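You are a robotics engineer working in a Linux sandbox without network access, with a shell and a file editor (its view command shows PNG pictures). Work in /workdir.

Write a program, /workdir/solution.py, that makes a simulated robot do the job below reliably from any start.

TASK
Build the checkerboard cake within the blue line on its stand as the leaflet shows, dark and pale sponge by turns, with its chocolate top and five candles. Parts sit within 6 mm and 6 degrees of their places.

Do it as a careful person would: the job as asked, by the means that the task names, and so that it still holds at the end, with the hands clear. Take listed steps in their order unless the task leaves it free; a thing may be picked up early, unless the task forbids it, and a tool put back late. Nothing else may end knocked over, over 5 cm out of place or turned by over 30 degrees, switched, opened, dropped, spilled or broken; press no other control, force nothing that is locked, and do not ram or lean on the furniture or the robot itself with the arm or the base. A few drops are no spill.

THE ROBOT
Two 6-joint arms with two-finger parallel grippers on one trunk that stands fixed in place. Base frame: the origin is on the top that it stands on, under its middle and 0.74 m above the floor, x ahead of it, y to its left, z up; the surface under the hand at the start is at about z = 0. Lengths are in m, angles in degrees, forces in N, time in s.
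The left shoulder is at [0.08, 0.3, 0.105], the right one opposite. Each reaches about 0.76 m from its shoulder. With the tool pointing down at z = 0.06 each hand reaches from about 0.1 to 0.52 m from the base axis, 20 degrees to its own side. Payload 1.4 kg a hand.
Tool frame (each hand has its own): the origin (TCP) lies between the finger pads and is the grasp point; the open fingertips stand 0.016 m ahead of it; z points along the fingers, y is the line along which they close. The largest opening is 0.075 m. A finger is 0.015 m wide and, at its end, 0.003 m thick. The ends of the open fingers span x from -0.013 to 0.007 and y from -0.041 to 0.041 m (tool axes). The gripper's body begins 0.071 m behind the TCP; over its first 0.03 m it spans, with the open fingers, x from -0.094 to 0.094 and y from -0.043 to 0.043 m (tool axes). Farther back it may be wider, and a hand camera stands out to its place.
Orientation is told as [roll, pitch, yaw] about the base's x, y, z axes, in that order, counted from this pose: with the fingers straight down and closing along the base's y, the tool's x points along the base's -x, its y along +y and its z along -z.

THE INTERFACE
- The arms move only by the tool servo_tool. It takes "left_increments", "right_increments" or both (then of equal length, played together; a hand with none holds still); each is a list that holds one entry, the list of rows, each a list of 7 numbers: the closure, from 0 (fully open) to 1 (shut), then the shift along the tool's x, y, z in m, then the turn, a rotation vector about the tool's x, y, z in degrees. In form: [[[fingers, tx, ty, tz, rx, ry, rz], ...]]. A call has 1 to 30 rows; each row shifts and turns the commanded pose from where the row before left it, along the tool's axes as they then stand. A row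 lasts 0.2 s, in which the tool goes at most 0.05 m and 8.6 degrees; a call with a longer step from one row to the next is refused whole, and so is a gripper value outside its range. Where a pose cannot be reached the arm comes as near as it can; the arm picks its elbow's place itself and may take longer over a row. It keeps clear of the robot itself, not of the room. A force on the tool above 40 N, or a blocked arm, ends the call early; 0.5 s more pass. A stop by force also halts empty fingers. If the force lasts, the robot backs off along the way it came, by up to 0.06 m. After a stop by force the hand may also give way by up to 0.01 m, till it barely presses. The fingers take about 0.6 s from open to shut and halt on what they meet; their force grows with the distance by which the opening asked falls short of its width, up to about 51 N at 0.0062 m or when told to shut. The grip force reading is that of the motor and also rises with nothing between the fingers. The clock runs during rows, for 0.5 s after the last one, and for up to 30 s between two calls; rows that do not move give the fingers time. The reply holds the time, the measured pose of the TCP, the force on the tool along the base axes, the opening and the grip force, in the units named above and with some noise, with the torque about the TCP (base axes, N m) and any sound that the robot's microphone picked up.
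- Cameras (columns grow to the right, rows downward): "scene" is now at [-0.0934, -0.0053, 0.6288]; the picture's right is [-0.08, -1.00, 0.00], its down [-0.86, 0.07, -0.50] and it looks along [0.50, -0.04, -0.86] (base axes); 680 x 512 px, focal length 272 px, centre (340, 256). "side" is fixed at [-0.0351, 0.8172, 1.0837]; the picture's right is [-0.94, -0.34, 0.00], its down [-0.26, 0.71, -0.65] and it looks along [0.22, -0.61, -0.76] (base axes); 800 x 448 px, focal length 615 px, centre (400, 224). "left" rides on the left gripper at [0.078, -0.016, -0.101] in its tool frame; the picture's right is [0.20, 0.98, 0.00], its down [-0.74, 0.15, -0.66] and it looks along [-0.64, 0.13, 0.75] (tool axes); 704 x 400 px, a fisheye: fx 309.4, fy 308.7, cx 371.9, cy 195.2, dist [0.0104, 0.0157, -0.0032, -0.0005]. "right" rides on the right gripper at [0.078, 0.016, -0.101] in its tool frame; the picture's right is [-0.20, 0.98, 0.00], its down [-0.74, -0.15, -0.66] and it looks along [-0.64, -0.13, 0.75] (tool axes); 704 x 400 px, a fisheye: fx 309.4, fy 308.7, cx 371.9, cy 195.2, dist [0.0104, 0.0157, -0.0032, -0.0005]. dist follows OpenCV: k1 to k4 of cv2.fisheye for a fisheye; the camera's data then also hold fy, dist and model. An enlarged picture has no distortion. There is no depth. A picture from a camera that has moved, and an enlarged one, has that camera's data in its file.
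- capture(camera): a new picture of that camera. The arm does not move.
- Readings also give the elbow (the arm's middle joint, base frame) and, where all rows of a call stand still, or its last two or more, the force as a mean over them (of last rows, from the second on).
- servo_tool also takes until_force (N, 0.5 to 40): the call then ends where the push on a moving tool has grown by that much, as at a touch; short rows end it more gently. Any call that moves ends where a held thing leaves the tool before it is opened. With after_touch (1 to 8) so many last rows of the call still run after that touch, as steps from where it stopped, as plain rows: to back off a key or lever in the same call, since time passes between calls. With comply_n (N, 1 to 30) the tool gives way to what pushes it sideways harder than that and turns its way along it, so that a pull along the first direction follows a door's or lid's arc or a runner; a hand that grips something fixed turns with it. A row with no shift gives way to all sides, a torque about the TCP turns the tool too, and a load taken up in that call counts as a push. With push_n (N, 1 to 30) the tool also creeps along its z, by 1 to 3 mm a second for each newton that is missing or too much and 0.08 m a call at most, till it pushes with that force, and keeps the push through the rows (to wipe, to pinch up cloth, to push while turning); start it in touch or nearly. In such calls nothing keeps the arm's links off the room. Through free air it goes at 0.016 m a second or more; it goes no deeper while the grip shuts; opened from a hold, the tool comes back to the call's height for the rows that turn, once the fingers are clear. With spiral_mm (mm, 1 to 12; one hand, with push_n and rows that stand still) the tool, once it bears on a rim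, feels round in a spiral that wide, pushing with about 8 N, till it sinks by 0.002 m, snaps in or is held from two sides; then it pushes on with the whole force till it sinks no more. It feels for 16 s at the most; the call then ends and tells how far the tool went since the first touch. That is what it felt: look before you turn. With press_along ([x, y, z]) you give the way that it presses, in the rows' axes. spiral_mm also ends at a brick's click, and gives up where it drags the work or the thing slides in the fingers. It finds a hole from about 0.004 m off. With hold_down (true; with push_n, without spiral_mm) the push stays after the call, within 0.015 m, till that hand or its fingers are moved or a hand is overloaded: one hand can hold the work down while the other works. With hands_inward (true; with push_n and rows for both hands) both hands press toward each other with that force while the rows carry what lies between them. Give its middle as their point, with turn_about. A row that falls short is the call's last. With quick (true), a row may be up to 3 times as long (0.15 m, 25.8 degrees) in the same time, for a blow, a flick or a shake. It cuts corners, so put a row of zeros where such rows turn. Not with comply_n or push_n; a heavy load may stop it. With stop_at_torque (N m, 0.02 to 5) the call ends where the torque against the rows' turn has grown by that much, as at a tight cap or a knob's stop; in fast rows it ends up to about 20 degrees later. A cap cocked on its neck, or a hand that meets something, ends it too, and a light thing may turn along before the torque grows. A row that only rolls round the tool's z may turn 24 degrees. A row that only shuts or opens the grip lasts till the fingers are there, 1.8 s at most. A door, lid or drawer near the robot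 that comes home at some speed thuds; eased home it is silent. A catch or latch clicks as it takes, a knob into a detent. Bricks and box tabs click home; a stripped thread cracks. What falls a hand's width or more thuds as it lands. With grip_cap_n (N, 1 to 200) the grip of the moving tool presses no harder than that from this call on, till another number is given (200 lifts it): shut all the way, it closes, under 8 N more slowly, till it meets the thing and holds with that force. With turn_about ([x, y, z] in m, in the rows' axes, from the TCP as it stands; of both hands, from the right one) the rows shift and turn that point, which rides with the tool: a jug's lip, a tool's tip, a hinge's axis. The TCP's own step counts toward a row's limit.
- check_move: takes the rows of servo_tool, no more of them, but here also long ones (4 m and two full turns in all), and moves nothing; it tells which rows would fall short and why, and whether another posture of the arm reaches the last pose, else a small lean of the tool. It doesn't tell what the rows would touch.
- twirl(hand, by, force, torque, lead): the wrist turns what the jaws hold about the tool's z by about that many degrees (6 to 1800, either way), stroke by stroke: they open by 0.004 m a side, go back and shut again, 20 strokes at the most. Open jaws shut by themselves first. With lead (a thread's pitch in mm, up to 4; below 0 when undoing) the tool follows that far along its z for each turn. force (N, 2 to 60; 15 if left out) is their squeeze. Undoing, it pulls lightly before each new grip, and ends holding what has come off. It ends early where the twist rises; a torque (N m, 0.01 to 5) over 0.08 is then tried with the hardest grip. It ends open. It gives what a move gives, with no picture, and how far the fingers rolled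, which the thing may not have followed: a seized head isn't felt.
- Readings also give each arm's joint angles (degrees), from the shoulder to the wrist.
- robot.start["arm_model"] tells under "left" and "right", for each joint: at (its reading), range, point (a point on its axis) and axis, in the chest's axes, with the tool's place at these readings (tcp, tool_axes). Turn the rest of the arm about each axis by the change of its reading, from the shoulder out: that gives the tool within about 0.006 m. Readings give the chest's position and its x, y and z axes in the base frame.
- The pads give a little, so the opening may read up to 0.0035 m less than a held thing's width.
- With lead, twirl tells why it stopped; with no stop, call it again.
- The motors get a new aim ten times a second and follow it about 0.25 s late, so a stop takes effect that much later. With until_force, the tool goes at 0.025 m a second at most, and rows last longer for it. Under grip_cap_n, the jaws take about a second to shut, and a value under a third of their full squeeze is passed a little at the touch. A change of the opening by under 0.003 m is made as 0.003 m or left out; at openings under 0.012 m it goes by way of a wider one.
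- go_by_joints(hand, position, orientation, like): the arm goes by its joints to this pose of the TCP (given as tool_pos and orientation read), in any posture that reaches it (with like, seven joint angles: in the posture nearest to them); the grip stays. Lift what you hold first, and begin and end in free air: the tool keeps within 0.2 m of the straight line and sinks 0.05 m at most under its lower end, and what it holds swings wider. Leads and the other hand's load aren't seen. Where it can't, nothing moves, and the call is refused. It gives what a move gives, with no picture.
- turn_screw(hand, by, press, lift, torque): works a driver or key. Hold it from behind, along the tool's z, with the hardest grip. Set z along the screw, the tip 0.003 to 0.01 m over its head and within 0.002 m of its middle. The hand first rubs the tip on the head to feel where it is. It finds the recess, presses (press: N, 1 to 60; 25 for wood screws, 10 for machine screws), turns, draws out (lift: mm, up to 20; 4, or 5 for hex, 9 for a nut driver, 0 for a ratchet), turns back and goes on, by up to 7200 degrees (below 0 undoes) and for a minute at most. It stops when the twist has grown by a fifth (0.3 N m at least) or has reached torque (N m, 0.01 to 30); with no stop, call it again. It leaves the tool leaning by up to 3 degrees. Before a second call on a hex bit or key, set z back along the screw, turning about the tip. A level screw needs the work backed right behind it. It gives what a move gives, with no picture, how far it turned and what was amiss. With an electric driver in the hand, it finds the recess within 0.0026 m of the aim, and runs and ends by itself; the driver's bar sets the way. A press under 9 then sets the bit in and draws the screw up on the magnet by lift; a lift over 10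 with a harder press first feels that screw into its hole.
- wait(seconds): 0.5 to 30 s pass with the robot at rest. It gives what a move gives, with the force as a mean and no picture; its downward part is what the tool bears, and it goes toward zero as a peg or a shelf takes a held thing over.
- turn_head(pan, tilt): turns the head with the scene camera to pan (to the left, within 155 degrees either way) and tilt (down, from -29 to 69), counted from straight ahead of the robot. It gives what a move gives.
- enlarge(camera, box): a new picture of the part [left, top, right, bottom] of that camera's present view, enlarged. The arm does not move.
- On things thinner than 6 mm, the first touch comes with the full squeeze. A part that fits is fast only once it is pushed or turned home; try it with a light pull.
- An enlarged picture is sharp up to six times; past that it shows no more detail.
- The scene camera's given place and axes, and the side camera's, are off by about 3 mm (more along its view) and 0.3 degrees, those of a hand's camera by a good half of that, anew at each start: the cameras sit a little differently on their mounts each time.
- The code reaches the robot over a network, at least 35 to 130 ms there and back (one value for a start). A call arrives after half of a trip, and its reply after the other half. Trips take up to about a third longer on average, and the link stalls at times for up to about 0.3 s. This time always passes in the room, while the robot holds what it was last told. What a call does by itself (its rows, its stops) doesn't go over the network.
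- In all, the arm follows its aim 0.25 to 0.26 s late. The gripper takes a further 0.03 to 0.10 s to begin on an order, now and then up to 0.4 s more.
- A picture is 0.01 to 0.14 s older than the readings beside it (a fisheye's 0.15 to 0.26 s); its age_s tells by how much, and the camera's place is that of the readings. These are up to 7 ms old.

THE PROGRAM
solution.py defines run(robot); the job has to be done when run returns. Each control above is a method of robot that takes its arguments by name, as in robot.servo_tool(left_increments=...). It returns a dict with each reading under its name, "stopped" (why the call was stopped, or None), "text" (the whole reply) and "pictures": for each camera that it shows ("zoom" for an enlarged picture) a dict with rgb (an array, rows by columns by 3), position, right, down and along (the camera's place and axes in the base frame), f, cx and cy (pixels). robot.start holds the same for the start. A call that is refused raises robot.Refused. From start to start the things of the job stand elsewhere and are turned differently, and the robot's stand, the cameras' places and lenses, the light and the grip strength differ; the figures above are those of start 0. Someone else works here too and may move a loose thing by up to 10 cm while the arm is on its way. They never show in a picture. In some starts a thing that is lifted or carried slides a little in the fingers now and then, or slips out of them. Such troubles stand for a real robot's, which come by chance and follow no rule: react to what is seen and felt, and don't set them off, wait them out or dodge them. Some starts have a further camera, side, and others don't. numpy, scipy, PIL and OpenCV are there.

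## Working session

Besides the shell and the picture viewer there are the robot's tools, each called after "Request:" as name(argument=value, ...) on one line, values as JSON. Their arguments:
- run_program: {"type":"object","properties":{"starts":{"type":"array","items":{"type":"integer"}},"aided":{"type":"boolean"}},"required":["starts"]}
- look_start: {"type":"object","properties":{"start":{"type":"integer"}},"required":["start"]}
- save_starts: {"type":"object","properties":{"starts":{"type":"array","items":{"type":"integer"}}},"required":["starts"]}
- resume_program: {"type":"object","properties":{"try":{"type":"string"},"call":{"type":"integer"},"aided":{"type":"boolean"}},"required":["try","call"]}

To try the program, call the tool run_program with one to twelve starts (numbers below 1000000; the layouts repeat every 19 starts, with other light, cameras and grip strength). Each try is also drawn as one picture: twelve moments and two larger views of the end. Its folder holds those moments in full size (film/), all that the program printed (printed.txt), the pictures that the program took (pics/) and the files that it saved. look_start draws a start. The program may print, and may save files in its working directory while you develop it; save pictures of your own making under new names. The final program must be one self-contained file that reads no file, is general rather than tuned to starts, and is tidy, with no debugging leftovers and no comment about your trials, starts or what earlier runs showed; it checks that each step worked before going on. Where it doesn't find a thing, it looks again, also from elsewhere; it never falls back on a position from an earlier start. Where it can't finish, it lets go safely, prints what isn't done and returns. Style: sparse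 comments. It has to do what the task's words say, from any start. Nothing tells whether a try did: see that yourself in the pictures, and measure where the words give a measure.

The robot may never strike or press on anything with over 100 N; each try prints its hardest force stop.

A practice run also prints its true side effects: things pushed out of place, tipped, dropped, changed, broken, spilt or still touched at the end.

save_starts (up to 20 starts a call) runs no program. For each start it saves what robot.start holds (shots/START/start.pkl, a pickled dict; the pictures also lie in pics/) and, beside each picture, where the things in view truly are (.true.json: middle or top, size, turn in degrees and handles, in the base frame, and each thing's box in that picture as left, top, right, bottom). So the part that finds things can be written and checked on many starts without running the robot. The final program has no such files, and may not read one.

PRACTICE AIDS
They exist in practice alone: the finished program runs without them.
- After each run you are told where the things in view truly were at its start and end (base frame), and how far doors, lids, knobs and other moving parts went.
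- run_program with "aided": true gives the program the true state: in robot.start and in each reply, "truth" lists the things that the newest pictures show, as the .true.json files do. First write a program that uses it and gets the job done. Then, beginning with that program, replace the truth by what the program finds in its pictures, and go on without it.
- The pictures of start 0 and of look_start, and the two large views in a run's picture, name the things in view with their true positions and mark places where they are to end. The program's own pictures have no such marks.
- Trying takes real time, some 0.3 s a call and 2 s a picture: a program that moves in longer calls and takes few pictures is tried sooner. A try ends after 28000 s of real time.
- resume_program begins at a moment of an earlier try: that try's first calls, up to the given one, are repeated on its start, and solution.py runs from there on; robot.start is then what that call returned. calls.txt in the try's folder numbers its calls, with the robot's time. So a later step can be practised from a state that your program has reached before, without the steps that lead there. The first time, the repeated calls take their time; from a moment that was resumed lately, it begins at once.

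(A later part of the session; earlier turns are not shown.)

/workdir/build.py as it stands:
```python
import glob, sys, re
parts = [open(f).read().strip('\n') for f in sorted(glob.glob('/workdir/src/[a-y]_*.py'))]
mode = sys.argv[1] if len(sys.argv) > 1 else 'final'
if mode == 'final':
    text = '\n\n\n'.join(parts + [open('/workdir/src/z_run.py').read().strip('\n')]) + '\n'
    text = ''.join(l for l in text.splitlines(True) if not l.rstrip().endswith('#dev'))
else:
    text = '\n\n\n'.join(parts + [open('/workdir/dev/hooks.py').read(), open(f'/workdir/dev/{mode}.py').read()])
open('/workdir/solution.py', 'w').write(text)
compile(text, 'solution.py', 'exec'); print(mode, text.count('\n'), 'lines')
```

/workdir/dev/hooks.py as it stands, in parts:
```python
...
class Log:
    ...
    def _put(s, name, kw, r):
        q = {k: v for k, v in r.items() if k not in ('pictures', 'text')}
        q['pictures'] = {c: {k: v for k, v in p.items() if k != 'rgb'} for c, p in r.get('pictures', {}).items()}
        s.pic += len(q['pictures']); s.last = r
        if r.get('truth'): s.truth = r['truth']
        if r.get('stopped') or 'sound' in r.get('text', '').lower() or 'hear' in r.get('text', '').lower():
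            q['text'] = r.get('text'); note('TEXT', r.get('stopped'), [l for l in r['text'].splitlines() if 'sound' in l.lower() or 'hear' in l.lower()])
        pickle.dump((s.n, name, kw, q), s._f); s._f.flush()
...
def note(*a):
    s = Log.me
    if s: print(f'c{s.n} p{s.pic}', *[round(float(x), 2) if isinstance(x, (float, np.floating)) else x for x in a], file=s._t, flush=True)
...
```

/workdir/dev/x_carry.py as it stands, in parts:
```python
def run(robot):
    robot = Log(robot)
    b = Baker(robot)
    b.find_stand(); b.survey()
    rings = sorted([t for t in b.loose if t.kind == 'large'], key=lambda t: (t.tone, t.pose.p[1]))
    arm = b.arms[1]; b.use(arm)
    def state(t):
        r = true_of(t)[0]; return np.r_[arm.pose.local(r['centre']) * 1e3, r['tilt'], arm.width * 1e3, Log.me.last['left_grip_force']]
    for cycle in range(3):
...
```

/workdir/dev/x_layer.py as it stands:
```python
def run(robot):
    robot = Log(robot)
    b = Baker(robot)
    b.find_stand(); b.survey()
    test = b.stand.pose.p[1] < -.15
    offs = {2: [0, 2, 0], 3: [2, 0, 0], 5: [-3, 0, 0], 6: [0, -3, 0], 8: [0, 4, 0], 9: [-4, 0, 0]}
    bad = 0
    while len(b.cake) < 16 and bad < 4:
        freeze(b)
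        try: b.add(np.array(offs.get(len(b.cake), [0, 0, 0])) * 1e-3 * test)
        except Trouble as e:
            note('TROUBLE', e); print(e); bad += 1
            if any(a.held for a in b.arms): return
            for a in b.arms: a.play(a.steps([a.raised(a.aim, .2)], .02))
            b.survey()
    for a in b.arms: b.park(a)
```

Request:
run_program(starts=[0,5,10,22], aided=true)

```text
start 0: the program crashed; ended at 71 s after 40 calls; force stops 0; side effects: sponge large2 is still touched; picture: runs/015_start0/film.png
truly, at the start (base frame, m): cake stand middle [0.417, -0.07, 0.034], turned -90.0 degrees; chocolate sponge round middle [0.312, -0.23, 0.027], turned -90.0 degrees; small vanilla sponge ring middle [0.241, -0.476, 0.027], turned 3.0 degrees; large chocolate sponge ring middle [0.454, 0.29, 0.027], turned -90.0 degrees; vanilla sponge round middle [0.397, -0.253, 0.027], turned 139.0 degrees; small chocolate sponge ring middle [0.22, -0.331, 0.027], turned 63.0 degrees; large vanilla sponge ring middle [0.29, 0.29, 0.027], turned -90.0 degrees; chocolate sponge round middle [0.479, -0.214, 0.027], turned 159.0 degrees; small vanilla sponge ring middle [0.292, 0.13, 0.027], turned -90.0 degrees; large chocolate sponge ring middle [0.452, 0.125, 0.027], turned -90.0 degrees; chocolate cake top middle [0.442, -0.4, 0.026], turned -90.0 degrees; birthday candle middle [0.244, 0.01, 0.054], turned -90.0 degrees; birthday candle middle [0.244, -0.035, 0.054], turned -90.0 degrees; birthday candle middle [0.244, -0.08, 0.054], turned -90.0 degrees; birthday candle middle [0.244, -0.125, 0.054], turned -90.0 degrees; birthday candle middle [0.244, -0.17, 0.054], turned -90.0 degrees
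truly, at the end (base frame, m): cake stand middle [0.417, -0.07, 0.034], turned -90.0 degrees; chocolate sponge round middle [0.312, -0.23, 0.027], turned -90.0 degrees; small vanilla sponge ring middle [0.241, -0.476, 0.027], turned 3.0 degrees; large chocolate sponge ring middle [0.454, 0.29, 0.027], turned -90.0 degrees; vanilla sponge round middle [0.397, -0.253, 0.027], turned 139.0 degrees; small chocolate sponge ring middle [0.22, -0.331, 0.027], turned 63.0 degrees; large vanilla sponge ring middle [0.29, 0.29, 0.027], turned -90.0 degrees; chocolate sponge round middle [0.479, -0.214, 0.027], turned 159.0 degrees; small vanilla sponge ring middle [0.292, 0.13, 0.027], turned -90.0 degrees; large chocolate sponge ring middle [0.452, 0.123, 0.05], turned -92.0 degrees; chocolate cake top middle [0.442, -0.4, 0.026], turned -90.0 degrees; birthday candle middle [0.244, 0.01, 0.054], turned -90.0 degrees; birthday candle middle [0.244, -0.035, 0.054], turned -90.0 degrees; birthday candle middle [0.244, -0.08, 0.054], turned -90.0 degrees; birthday candle middle [0.244, -0.125, 0.054], turned -90.0 degrees; birthday candle middle [0.244, -0.17, 0.054], turned -90.0 degrees
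Traceback (most recent call last):
  File "solution.py", line 1124, in run
    home = arm.aim.copy(); S = [state(ring)]
                                ~~~~~^^^^^^
  File "solution.py", line 1114, in state
    r = true_of(t)[0]; return np.r_[arm.pose.local(r['centre']) * 1e3, r['tilt'], arm.width * 1e3, Log.me.last['left_grip_force']]
                                                                                                   ~~~~~~~~~~~^^^^^^^^^^^^^^^^^^^
KeyError: 'left_grip_force'

start 5: the program crashed; ended at 69 s after 36 calls; force stops 0; side effects: sponge large2 is still touched; picture: runs/015_start5/film.png
truly, at the start (base frame, m): cake stand middle [0.417, -0.27, 0.034], turned -90.0 degrees; chocolate sponge round middle [0.312, -0.43, 0.027], turned -90.0 degrees; small vanilla sponge ring middle [0.254, -0.676, 0.027], turned -161.0 degrees; large chocolate sponge ring middle [0.454, 0.09, 0.027], turned -90.0 degrees; vanilla sponge round middle [0.397, -0.43, 0.027], turned -90.0 degrees; small chocolate sponge ring middle [0.164, -0.53, 0.013], turned 160.0 degrees; large vanilla sponge ring middle [0.29, 0.09, 0.027], turned -90.0 degrees; chocolate sponge round middle [0.482, -0.43, 0.027], turned -90.0 degrees; small vanilla sponge ring middle [0.292, -0.07, 0.027], turned -90.0 degrees; large chocolate sponge ring middle [0.452, -0.075, 0.027], turned -90.0 degrees; chocolate cake top middle [0.442, -0.6, 0.026], turned -90.0 degrees; birthday candle middle [0.244, -0.19, 0.054], turned -90.0 degrees; birthday candle middle [0.244, -0.235, 0.054], turned -90.0 degrees; birthday candle middle [0.244, -0.28, 0.054], turned -90.0 degrees; birthday candle middle [0.244, -0.325, 0.054], turned -90.0 degrees; birthday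 candle middle [0.244, -0.37, 0.054], turned -90.0 degrees
truly, at the end (base frame, m): cake stand middle [0.417, -0.27, 0.034], turned -90.0 degrees; chocolate sponge round middle [0.312, -0.43, 0.027], turned -90.0 degrees; small vanilla sponge ring middle [0.254, -0.676, 0.027], turned -161.0 degrees; large chocolate sponge ring middle [0.454, 0.09, 0.027], turned -90.0 degrees; vanilla sponge round middle [0.397, -0.43, 0.027], turned -90.0 degrees; small chocolate sponge ring middle [0.164, -0.53, 0.013], turned 160.0 degrees; large vanilla sponge ring middle [0.29, 0.09, 0.027], turned -90.0 degrees; chocolate sponge round middle [0.482, -0.43, 0.027], turned -90.0 degrees; small vanilla sponge ring middle [0.292, -0.07, 0.027], turned -90.0 degrees; large chocolate sponge ring middle [0.45, -0.072, 0.054], turned -88.0 degrees; chocolate cake top middle [0.442, -0.6, 0.026], turned -90.0 degrees; birthday candle middle [0.244, -0.19, 0.054], turned -90.0 degrees; birthday candle middle [0.244, -0.235, 0.054], turned -90.0 degrees; birthday candle middle [0.244, -0.28, 0.054], turned -90.0 degrees; birthday candle middle [0.244, -0.325, 0.054], turned -90.0 degrees; birthday candle middle [0.244, -0.37, 0.054], turned -90.0 degrees
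Traceback (most recent call last):
  File "solution.py", line 1124, in run
    home = arm.aim.copy(); S = [state(ring)]
                                ~~~~~^^^^^^
  File "solution.py", line 1114, in state
    r = true_of(t)[0]; return np.r_[arm.pose.local(r['centre']) * 1e3, r['tilt'], arm.width * 1e3, Log.me.last['left_grip_force']]
                                                                                                   ~~~~~~~~~~~^^^^^^^^^^^^^^^^^^^
KeyError: 'left_grip_force'

start 10: the program crashed; ended at 55 s after 32 calls; force stops 0; side effects: sponge large2 is still touched; picture: runs/015_start10/film.png
truly, at the start (base frame, m): cake stand middle [0.417, -0.07, 0.034], turned -90.0 degrees; chocolate sponge round middle [0.312, -0.23, 0.027], turned -90.0 degrees; small vanilla sponge ring middle [0.277, -0.455, 0.027], turned -90.0 degrees; large chocolate sponge ring middle [0.454, 0.29, 0.027], turned -90.0 degrees; vanilla sponge round middle [0.382, -0.23, 0.027], turned 1.0 degrees; small chocolate sponge ring middle [0.201, -0.332, 0.025], turned 89.0 degrees; large vanilla sponge ring middle [0.29, 0.29, 0.027], turned -90.0 degrees; chocolate sponge round middle [0.479, -0.252, 0.027], turned -166.0 degrees; small vanilla sponge ring middle [0.292, 0.13, 0.027], turned -90.0 degrees; large chocolate sponge ring middle [0.452, 0.125, 0.027], turned -90.0 degrees; chocolate cake top middle [0.442, -0.4, 0.026], turned -90.0 degrees; birthday candle middle [0.244, 0.01, 0.054], turned -90.0 degrees; birthday candle middle [0.244, -0.035, 0.054], turned -90.0 degrees; birthday candle middle [0.244, -0.08, 0.054], turned -90.0 degrees; birthday candle middle [0.244, -0.125, 0.054], turned -90.0 degrees; birthday candle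 middle [0.244, -0.17, 0.054], turned -90.0 degrees
truly, at the end (base frame, m): cake stand middle [0.417, -0.07, 0.034], turned -90.0 degrees; chocolate sponge round middle [0.312, -0.23, 0.027], turned -90.0 degrees; small vanilla sponge ring middle [0.277, -0.455, 0.027], turned -90.0 degrees; large chocolate sponge ring middle [0.454, 0.29, 0.027], turned -90.0 degrees; vanilla sponge round middle [0.382, -0.23, 0.027], turned 1.0 degrees; small chocolate sponge ring middle [0.201, -0.332, 0.025], turned 89.0 degrees; large vanilla sponge ring middle [0.29, 0.29, 0.027], turned -90.0 degrees; chocolate sponge round middle [0.479, -0.252, 0.027], turned -166.0 degrees; small vanilla sponge ring middle [0.292, 0.13, 0.027], turned -90.0 degrees; large chocolate sponge ring middle [0.455, 0.123, 0.045], turned -95.0 degrees; chocolate cake top middle [0.442, -0.4, 0.026], turned -90.0 degrees; birthday candle middle [0.244, 0.01, 0.054], turned -90.0 degrees; birthday candle middle [0.244, -0.035, 0.054], turned -90.0 degrees; birthday candle middle [0.244, -0.08, 0.054], turned -90.0 degrees; birthday candle middle [0.244, -0.125, 0.054], turned -90.0 degrees; birthday candle middle [0.244, -0.17, 0.054], turned -90.0 degrees
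Traceback (most recent call last):
  File "solution.py", line 1124, in run
    home = arm.aim.copy(); S = [state(ring)]
                                ~~~~~^^^^^^
  File "solution.py", line 1114, in state
    r = true_of(t)[0]; return np.r_[arm.pose.local(r['centre']) * 1e3, r['tilt'], arm.width * 1e3, Log.me.last['left_grip_force']]
                                                                                                   ~~~~~~~~~~~^^^^^^^^^^^^^^^^^^^
KeyError: 'left_grip_force'

start 22: the program crashed; ended at 71 s after 39 calls; force stops 0; side effects: sponge large2 is still touched; picture: runs/015_start22/film.png
truly, at the start (base frame, m): cake stand middle [0.416, -0.058, 0.034], turned -90.0 degrees; chocolate sponge round middle [0.311, -0.218, 0.027], turned -90.0 degrees; small vanilla sponge ring middle [0.223, -0.454, 0.027], turned -40.0 degrees; large chocolate sponge ring middle [0.453, 0.302, 0.027], turned -90.0 degrees; vanilla sponge round middle [0.373, -0.254, 0.027], turned 6.0 degrees; small chocolate sponge ring middle [0.276, -0.323, 0.027], turned -90.0 degrees; large vanilla sponge ring middle [0.289, 0.302, 0.027], turned -90.0 degrees; chocolate sponge round middle [0.484, -0.262, 0.027], turned -132.0 degrees; small vanilla sponge ring middle [0.291, 0.142, 0.027], turned -90.0 degrees; large chocolate sponge ring middle [0.451, 0.137, 0.027], turned -90.0 degrees; chocolate cake top middle [0.441, -0.388, 0.026], turned -90.0 degrees; birthday candle middle [0.243, 0.022, 0.054], turned -90.0 degrees; birthday candle middle [0.243, -0.023, 0.054], turned -90.0 degrees; birthday candle middle [0.243, -0.068, 0.054], turned -90.0 degrees; birthday candle middle [0.243, -0.113, 0.054], turned -90.0 degrees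; birthday candle middle [0.243, -0.158, 0.054], turned -90.0 degrees
truly, at the end (base frame, m): cake stand middle [0.416, -0.058, 0.034], turned -90.0 degrees; chocolate sponge round middle [0.311, -0.218, 0.027], turned -90.0 degrees; small vanilla sponge ring middle [0.223, -0.454, 0.027], turned -40.0 degrees; large chocolate sponge ring middle [0.453, 0.302, 0.027], turned -90.0 degrees; vanilla sponge round middle [0.373, -0.254, 0.027], turned 6.0 degrees; small chocolate sponge ring middle [0.276, -0.323, 0.027], turned -90.0 degrees; large vanilla sponge ring middle [0.289, 0.302, 0.027], turned -90.0 degrees; chocolate sponge round middle [0.484, -0.262, 0.027], turned -132.0 degrees; small vanilla sponge ring middle [0.291, 0.142, 0.027], turned -90.0 degrees; large chocolate sponge ring middle [0.452, 0.136, 0.047], turned -93.0 degrees; chocolate cake top middle [0.441, -0.388, 0.026], turned -90.0 degrees; birthday candle middle [0.243, 0.022, 0.054], turned -90.0 degrees; birthday candle middle [0.243, -0.023, 0.054], turned -90.0 degrees; birthday candle middle [0.243, -0.068, 0.054], turned -90.0 degrees; birthday candle middle [0.243, -0.113, 0.054], turned -90.0 degrees; birthday candle middle [0.243, -0.158, 0.054], turned -90.0 degrees
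Traceback (most recent call last):
  File "solution.py", line 1124, in run
    home = arm.aim.copy(); S = [state(ring)]
                                ~~~~~^^^^^^
  File "solution.py", line 1114, in state
    r = true_of(t)[0]; return np.r_[arm.pose.local(r['centre']) * 1e3, r['tilt'], arm.width * 1e3, Log.me.last['left_grip_force']]
                                                                                                   ~~~~~~~~~~~^^^^^^^^^^^^^^^^^^^
KeyError: 'left_grip_force'
```

```bash
cd /workdir/dev && sed -i "s/s.pic += len(q\['pictures'\]); s.last = r/s.pic += len(q['pictures']); s.last = {**getattr(s, '__dict__').get('last', {}), **r}/" hooks.py && cat >> hooks.py <<'EOF'
def guarded(f):
    def run(robot):
        import traceback
        try: f(robot)
        except Exception as e:
            note('CRASH', traceback.format_exc()); print('CRASH', repr(e)[:150], traceback.extract_tb(e.__traceback__)[-1].lineno)
    return run
EOF
sed -i 's/^def run(robot):/@guarded\ndef run(robot):/' x_carry.py x_layer.py; cd .. && python3 build.py x_carry
```

```text
x_carry 1152 lines
```

Request:
run_program(starts=[0,5,10], aided=true)

```text
start 0: the program ran to its end; ended at 347 s after 199 calls; force stops 0; side effects: none; picture: runs/016_start0/film.png
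truly, at the start (base frame, m): cake stand middle [0.417, -0.07, 0.034], turned -90.0 degrees; chocolate sponge round middle [0.312, -0.23, 0.027], turned -90.0 degrees; small vanilla sponge ring middle [0.241, -0.476, 0.027], turned 3.0 degrees; large chocolate sponge ring middle [0.454, 0.29, 0.027], turned -90.0 degrees; vanilla sponge round middle [0.397, -0.253, 0.027], turned 139.0 degrees; small chocolate sponge ring middle [0.22, -0.331, 0.027], turned 63.0 degrees; large vanilla sponge ring middle [0.29, 0.29, 0.027], turned -90.0 degrees; chocolate sponge round middle [0.479, -0.214, 0.027], turned 159.0 degrees; small vanilla sponge ring middle [0.292, 0.13, 0.027], turned -90.0 degrees; large chocolate sponge ring middle [0.452, 0.125, 0.027], turned -90.0 degrees; chocolate cake top middle [0.442, -0.4, 0.026], turned -90.0 degrees; birthday candle middle [0.244, 0.01, 0.054], turned -90.0 degrees; birthday candle middle [0.244, -0.035, 0.054], turned -90.0 degrees; birthday candle middle [0.244, -0.08, 0.054], turned -90.0 degrees; birthday candle middle [0.244, -0.125, 0.054], turned -90.0 degrees; birthday candle middle [0.244, -0.17, 0.054], turned -90.0 degrees
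truly, at the end (base frame, m): cake stand middle [0.417, -0.07, 0.034], turned -90.0 degrees; chocolate sponge round middle [0.312, -0.23, 0.027], turned -90.0 degrees; small vanilla sponge ring middle [0.241, -0.476, 0.027], turned 3.0 degrees; large chocolate sponge ring middle [0.45, 0.302, 0.027], turned -90.0 degrees; vanilla sponge round middle [0.397, -0.253, 0.027], turned 139.0 degrees; small chocolate sponge ring middle [0.22, -0.331, 0.027], turned 63.0 degrees; large vanilla sponge ring middle [0.287, 0.289, 0.027], turned -90.0 degrees; chocolate sponge round middle [0.479, -0.214, 0.027], turned 158.0 degrees; small vanilla sponge ring middle [0.292, 0.13, 0.027], turned -90.0 degrees; large chocolate sponge ring middle [0.448, 0.123, 0.027], turned -91.0 degrees; chocolate cake top middle [0.442, -0.4, 0.026], turned -90.0 degrees; birthday candle middle [0.244, 0.01, 0.054], turned -90.0 degrees; birthday candle middle [0.244, -0.035, 0.054], turned -90.0 degrees; birthday candle middle [0.244, -0.08, 0.054], turned -90.0 degrees; birthday candle middle [0.244, -0.125, 0.054], turned -90.0 degrees; birthday candle middle [0.244, -0.17, 0.054], turned -90.0 degrees

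start 5: the program ran to its end; ended at 373 s after 204 calls; force stops 0; side effects: none; picture: runs/016_start5/film.png
truly, at the start (base frame, m): cake stand middle [0.417, -0.27, 0.034], turned -90.0 degrees; chocolate sponge round middle [0.312, -0.43, 0.027], turned -90.0 degrees; small vanilla sponge ring middle [0.254, -0.676, 0.027], turned -161.0 degrees; large chocolate sponge ring middle [0.454, 0.09, 0.027], turned -90.0 degrees; vanilla sponge round middle [0.397, -0.43, 0.027], turned -90.0 degrees; small chocolate sponge ring middle [0.164, -0.53, 0.013], turned 160.0 degrees; large vanilla sponge ring middle [0.29, 0.09, 0.027], turned -90.0 degrees; chocolate sponge round middle [0.482, -0.43, 0.027], turned -90.0 degrees; small vanilla sponge ring middle [0.292, -0.07, 0.027], turned -90.0 degrees; large chocolate sponge ring middle [0.452, -0.075, 0.027], turned -90.0 degrees; chocolate cake top middle [0.442, -0.6, 0.026], turned -90.0 degrees; birthday candle middle [0.244, -0.19, 0.054], turned -90.0 degrees; birthday candle middle [0.244, -0.235, 0.054], turned -90.0 degrees; birthday candle middle [0.244, -0.28, 0.054], turned -90.0 degrees; birthday candle middle [0.244, -0.325, 0.054], turned -90.0 degrees; birthday candle middle [0.244, -0.37, 0.054], turned -90.0 degrees
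truly, at the end (base frame, m): cake stand middle [0.417, -0.27, 0.034], turned -90.0 degrees; chocolate sponge round middle [0.312, -0.43, 0.027], turned -90.0 degrees; small vanilla sponge ring middle [0.254, -0.676, 0.027], turned -161.0 degrees; large chocolate sponge ring middle [0.455, 0.083, 0.027], turned -93.0 degrees; vanilla sponge round middle [0.397, -0.43, 0.027], turned -90.0 degrees; small chocolate sponge ring middle [0.164, -0.53, 0.013], turned 160.0 degrees; large vanilla sponge ring middle [0.295, 0.086, 0.027], turned -93.0 degrees; chocolate sponge round middle [0.482, -0.43, 0.027], turned -90.0 degrees; small vanilla sponge ring middle [0.292, -0.07, 0.027], turned -90.0 degrees; large chocolate sponge ring middle [0.44, -0.069, 0.027], turned -91.0 degrees; chocolate cake top middle [0.442, -0.6, 0.026], turned -90.0 degrees; birthday candle middle [0.244, -0.19, 0.054], turned -90.0 degrees; birthday candle middle [0.244, -0.235, 0.054], turned -90.0 degrees; birthday candle middle [0.244, -0.28, 0.054], turned -90.0 degrees; birthday candle middle [0.244, -0.325, 0.054], turned -90.0 degrees; birthday candle middle [0.244, -0.37, 0.054], turned -90.0 degrees

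start 10: the program ran to its end; ended at 345 s after 197 calls; force stops 0; side effects: none; picture: runs/016_start10/film.png
truly, at the start (base frame, m): cake stand middle [0.417, -0.07, 0.034], turned -90.0 degrees; chocolate sponge round middle [0.312, -0.23, 0.027], turned -90.0 degrees; small vanilla sponge ring middle [0.277, -0.455, 0.027], turned -90.0 degrees; large chocolate sponge ring middle [0.454, 0.29, 0.027], turned -90.0 degrees; vanilla sponge round middle [0.382, -0.23, 0.027], turned 1.0 degrees; small chocolate sponge ring middle [0.201, -0.332, 0.025], turned 89.0 degrees; large vanilla sponge ring middle [0.29, 0.29, 0.027], turned -90.0 degrees; chocolate sponge round middle [0.479, -0.252, 0.027], turned -166.0 degrees; small vanilla sponge ring middle [0.292, 0.13, 0.027], turned -90.0 degrees; large chocolate sponge ring middle [0.452, 0.125, 0.027], turned -90.0 degrees; chocolate cake top middle [0.442, -0.4, 0.026], turned -90.0 degrees; birthday candle middle [0.244, 0.01, 0.054], turned -90.0 degrees; birthday candle middle [0.244, -0.035, 0.054], turned -90.0 degrees; birthday candle middle [0.244, -0.08, 0.054], turned -90.0 degrees; birthday candle middle [0.244, -0.125, 0.054], turned -90.0 degrees; birthday candle middle [0.244, -0.17, 0.054], turned -90.0 degrees
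truly, at the end (base frame, m): cake stand middle [0.417, -0.07, 0.034], turned -90.0 degrees; chocolate sponge round middle [0.312, -0.23, 0.027], turned -90.0 degrees; small vanilla sponge ring middle [0.277, -0.455, 0.027], turned -90.0 degrees; large chocolate sponge ring middle [0.47, 0.299, 0.027], turned -75.0 degrees; vanilla sponge round middle [0.382, -0.23, 0.027], turned 1.0 degrees; small chocolate sponge ring middle [0.201, -0.332, 0.025], turned 89.0 degrees; large vanilla sponge ring middle [0.303, 0.294, 0.027], turned -74.0 degrees; chocolate sponge round middle [0.479, -0.252, 0.027], turned -166.0 degrees; small vanilla sponge ring middle [0.292, 0.13, 0.027], turned -90.0 degrees; large chocolate sponge ring middle [0.463, 0.113, 0.027], turned -97.0 degrees; chocolate cake top middle [0.442, -0.4, 0.026], turned -90.0 degrees; birthday candle middle [0.244, 0.01, 0.054], turned -90.0 degrees; birthday candle middle [0.244, -0.035, 0.054], turned -90.0 degrees; birthday candle middle [0.244, -0.08, 0.054], turned -90.0 degrees; birthday candle middle [0.244, -0.125, 0.054], turned -90.0 degrees; birthday candle middle [0.244, -0.17, 0.054], turned -90.0 degrees
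```

```bash
cd /workdir; for d in runs/016*; do echo $d; grep -E "CARRY|TROUBLE|DROOP|BAD|noplan|CRASH" $d/notes.txt | sed -E 's/ +/ /g; s/\[ /[/g' | cut -c1-200; done
```

```text
runs/016_start0
c44 p20 CARRY 8.0 [0. 0. 0. 1. 19.2 5.3] [-0.5 0.5 0.9 1. 19.2 5.3] [-1.3 -1.9 0.1 1. 19.2 5.1] [-0.1 0.5 0.5 1. 19.2 5.9] [-1.3 -0.9 0.7 1. 19.2 5.4]
c63 p25 CARRY 6.0 [0. 0. 0. 2. 20.2 3. ] [-0.3 2. -0. 2. 20.5 3.8] [4.1 -0.9 2.2 4. 20.2 3. ] [3. 1.5 1.5 4. 20.2 2.8] [3.4 -0.1 1.1 3. 20.2 3.1]
c82 p30 CARRY 10.0 [0. 0. 0. 1. 18.9 6.8] [0.6 1.4 0.9 1. 18.9 6.7] [0.3 0. 0.2 1. 18.9 5.9] [4.1 1.2 6.5 2. 18.2 7.1] [4.6 -0.4 6.2 2. 18.2 6.5]
c101 p35 CARRY 8.0 [0. 0. 0. 1. 19.8 4.3] [0.4 1.5 0.9 1. 19.8 3.8] [2.9 -0.5 4. 3. 18.9 6.1] [3. 1.5 5.3 3. 18.9 5.7] [4.9 -0.6 8.4 3. 18.6 4.1]
c117 p40 TROUBLE 6.0 the left arm was stopped: stopped in row 6 (left hand): the held thing left the tool; the commanded pose is now the measured one
c134 p45 CARRY 10.0 [0. 0. 0. 0. 18.9 7.8] [0.5 -0. -0.3 0. 18.6 7.3] [-0.1 -1.7 -0.4 0. 18.6 7.6] [0.6 -0.7 0.3 0. 18.6 7. ] [0.1 -1.2 -0.3 0. 18.6 6.7]
c153 p50 CARRY 8.0 [0. 0. 0. 1. 19.5 5.5] [3.6 0.9 4.6 1. 18.6 7.4] [3.4 -0.8 4.6 1. 18.2 5.6] [3.5 1.1 4.7 1. 18.2 5.5] [2.7 -0.7 4.8 1. 18.2 6.2]
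c172 p55 CARRY 6.0 [0. 0. 0. 4. 20.8 3. ] [0. 1.2 -0.1 4. 20.5 2.7] [0.2 -0.1 -0.2 4. 20.5 3. ] [-0.4 1.6 -0.3 4. 20.5 2.2] [0.5 -0.5 -0.1 4. 20.5 2.2]
c191 p60 CARRY 10.0 [0. 0. 0. 1. 18.9 6.7] [3.8 1.4 2.1 2. 18.2 7.6] [3.6 -0.5 1.9 2. 18.2 7.8] [4.1 1. 1.8 2. 17.9 7.2] [3.7 -0.4 1.8 3. 17.9 7.5]
runs/016_start10
c36 p18 CARRY 8.0 [0. 0. 0. 2. 20.2 4.6] [1.1 0.9 1.2 2. 20.2 4.7] [-0.2 -0.6 0.3 2. 20.2 3.7] [1.2 0.7 0.6 2. 20.2 4.1] [-0.5 0. 0.4 2. 20.2 3.9]
c55 p23 CARRY 6.0 [0. 0. 0. 3. 21.6 3.4] [0.1 3.5 0.2 3. 21.6 2.9] [0.2 0.5 0. 3. 21.6 2.8] [1.1 3.1 0.6 4. 21.6 2.7] [0.3 1.1 0.5 3. 21.6 3.1]
c74 p28 CARRY 10.0 [0. 0. 0. 1. 19.7 6.2] [0.6 1.5 0.3 1. 19.7 6.6] [0.3 -0.7 0.1 1. 19.7 6.9] [0.9 0.9 0.7 1. 19.7 6.9] [0.8 -1. 0.2 1. 19.7 6.9]
c94 p33 CARRY 8.0 [0. 0. 0. 1. 21.1 3.9] [1.3 1.1 1.4 1. 21.1 3.3] [-0.3 -0.4 1.1 1. 21.1 3.7] [1.6 0.7 1.7 1. 21.1 3.8] [-0.9 -0.8 0.9 1. 21.1 3.9]
c113 p38 CARRY 6.0 [0. 0. 0. 1. 21.1 3.8] [1.2 2.5 0.6 1. 21.1 4.1] [0.7 -0.1 0.2 1. 21.1 4.6] [0.5 1.5 0.7 1. 21.1 3.8] [0.8 -0.2 0.8 1. 21.1 3.9]
c132 p43 CARRY 10.0 [0. 0. 0. 1. 20.2 6.3] [0.4 2. 0.2 1. 20.2 6.6] [1.2 1.1 0.3 1. 20.2 7. ] [1.5 2.3 0.5 1. 20.2 6.7] [0.4 0.5 0.6 1. 20.2 6.6]
c151 p48 CARRY 8.0 [0. 0. 0. 1. 20.9 3.7] [1.4 1.2 1.7 1. 20.9 3.3] [0.7 -0.5 0.8 1. 20.9 3.5] [1.1 1. 1.5 1. 20.6 4.5] [0.8 -0.3 0.8 1. 20.6 4. ]
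c170 p53 CARRY 6.0 [0. 0. 0. 1. 22.1 2.4] [1.5 1.7 0.9 2. 22.1 2.4] [0.8 -0.2 0.1 2. 22.1 2.4] [0.9 2.1 0. 2. 22.1 2.6] [0.8 0.1 0.4 2. 22.1 2.3]
c189 p58 CARRY 10.0 [0. 0. 0. 1. 19.7 7.1] [1.3 1.6 0.3 1. 19.7 6.4] [0.9 -0.1 0.3 1. 19.7 7.2] [0.6 1. 0.4 1. 19.7 6.6] [0.6 -0.2 0.3 1. 19.7 6.1]
runs/016_start5
c40 p19 CARRY 8.0 [0. 0. 0. 1. 20.2 5. ] [-0.6 -3.9 0.5 1. 20.2 4.8] [1.1 -1.8 0.7 2. 20.2 4.5] [-1.9 -3.3 -0.6 1. 20.2 4.3] [3.7 -1.4 5.8 3. 19.6 4.7]
c60 p24 CARRY 6.0 [0. 0. 0. 1. 20.7 2.6] [-0.7 -3.7 0.6 1. 20.7 2.4] [1. -0.4 0.4 1. 20.7 2.2] [-0.2 -3.2 -0.3 1. 20.7 3. ] [0.7 -0.4 0.1 1. 20.7 2.6]
c80 p29 CARRY 10.0 [0. 0. 0. 1. 19.9 7.2] [0.2 -2.9 -1. 1. 19.9 6.1] [1.6 -1.2 -0.3 1. 19.9 6.6] [-0.7 -3. -0.3 1. 19.9 6.3] [1.6 -1.3 -0.9 1. 19.9 6.3]
c100 p34 CARRY 8.0 [0. 0. 0. 2. 20.4 3.4] [0.2 -2.5 -0.6 2. 20.4 2.9] [1.4 -1.1 -0.5 2. 20.4 3. ] [-0.8 -3.5 -0.1 2. 20.4 3. ] [1.2 -0.4 -0.1 2. 20.4 2.9]
c120 p39 CARRY 6.0 [0. 0. 0. 2. 20.4 2.8] [0.1 -2.6 -1.1 3. 20.4 2.7] [0.7 0.2 -0.9 3. 20.4 2.9] [0.1 -3.1 -1. 3. 20.4 3.3] [0.9 -0.4 0.1 3. 20.4 3.7]
c139 p44 CARRY 10.0 [0. 0. 0. 2. 19.6 5. ] [-0.9 -2.3 -0.9 2. 19.6 6. ] [0.8 0.6 -0.7 2. 19.6 5.3] [-0.8 -2.4 -0.8 2. 19.6 5.4] [0.6 0.4 -0.6 2. 19.6 5.3]
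c158 p49 CARRY 8.0 [0. 0. 0. 2. 20.4 2.9] [-0.1 -1.5 2.7 3. 19.9 3.9] [2.3 0.4 3.4 3. 19.9 3.2] [0.4 -1.9 2.5 3. 19.9 3.6] [2. -0.2 3.5 3. 19.9 3.2]
c177 p54 CARRY 6.0 [0. 0. 0. 4. 21.3 2.3] [0.3 -2.5 0.8 5. 21.3 3.1] [3.3 -0.6 3.3 9. 21.3 4.1] [1.7 -2.7 4.3 9. 21.3 3.2] [3.2 -0.1 3.8 9. 21.3 3.2]
c196 p59 CARRY 10.0 [0. 0. 0. 1. 20.2 6.3] [-0. -2.3 -0.8 1. 20.2 6.1] [2.5 -0.7 -0.3 1. 20.2 6.1] [-0.1 -2.8 -0.8 1. 20.2 6. ] [2.1 -0.1 -0.6 1. 20.2 6.3]
```

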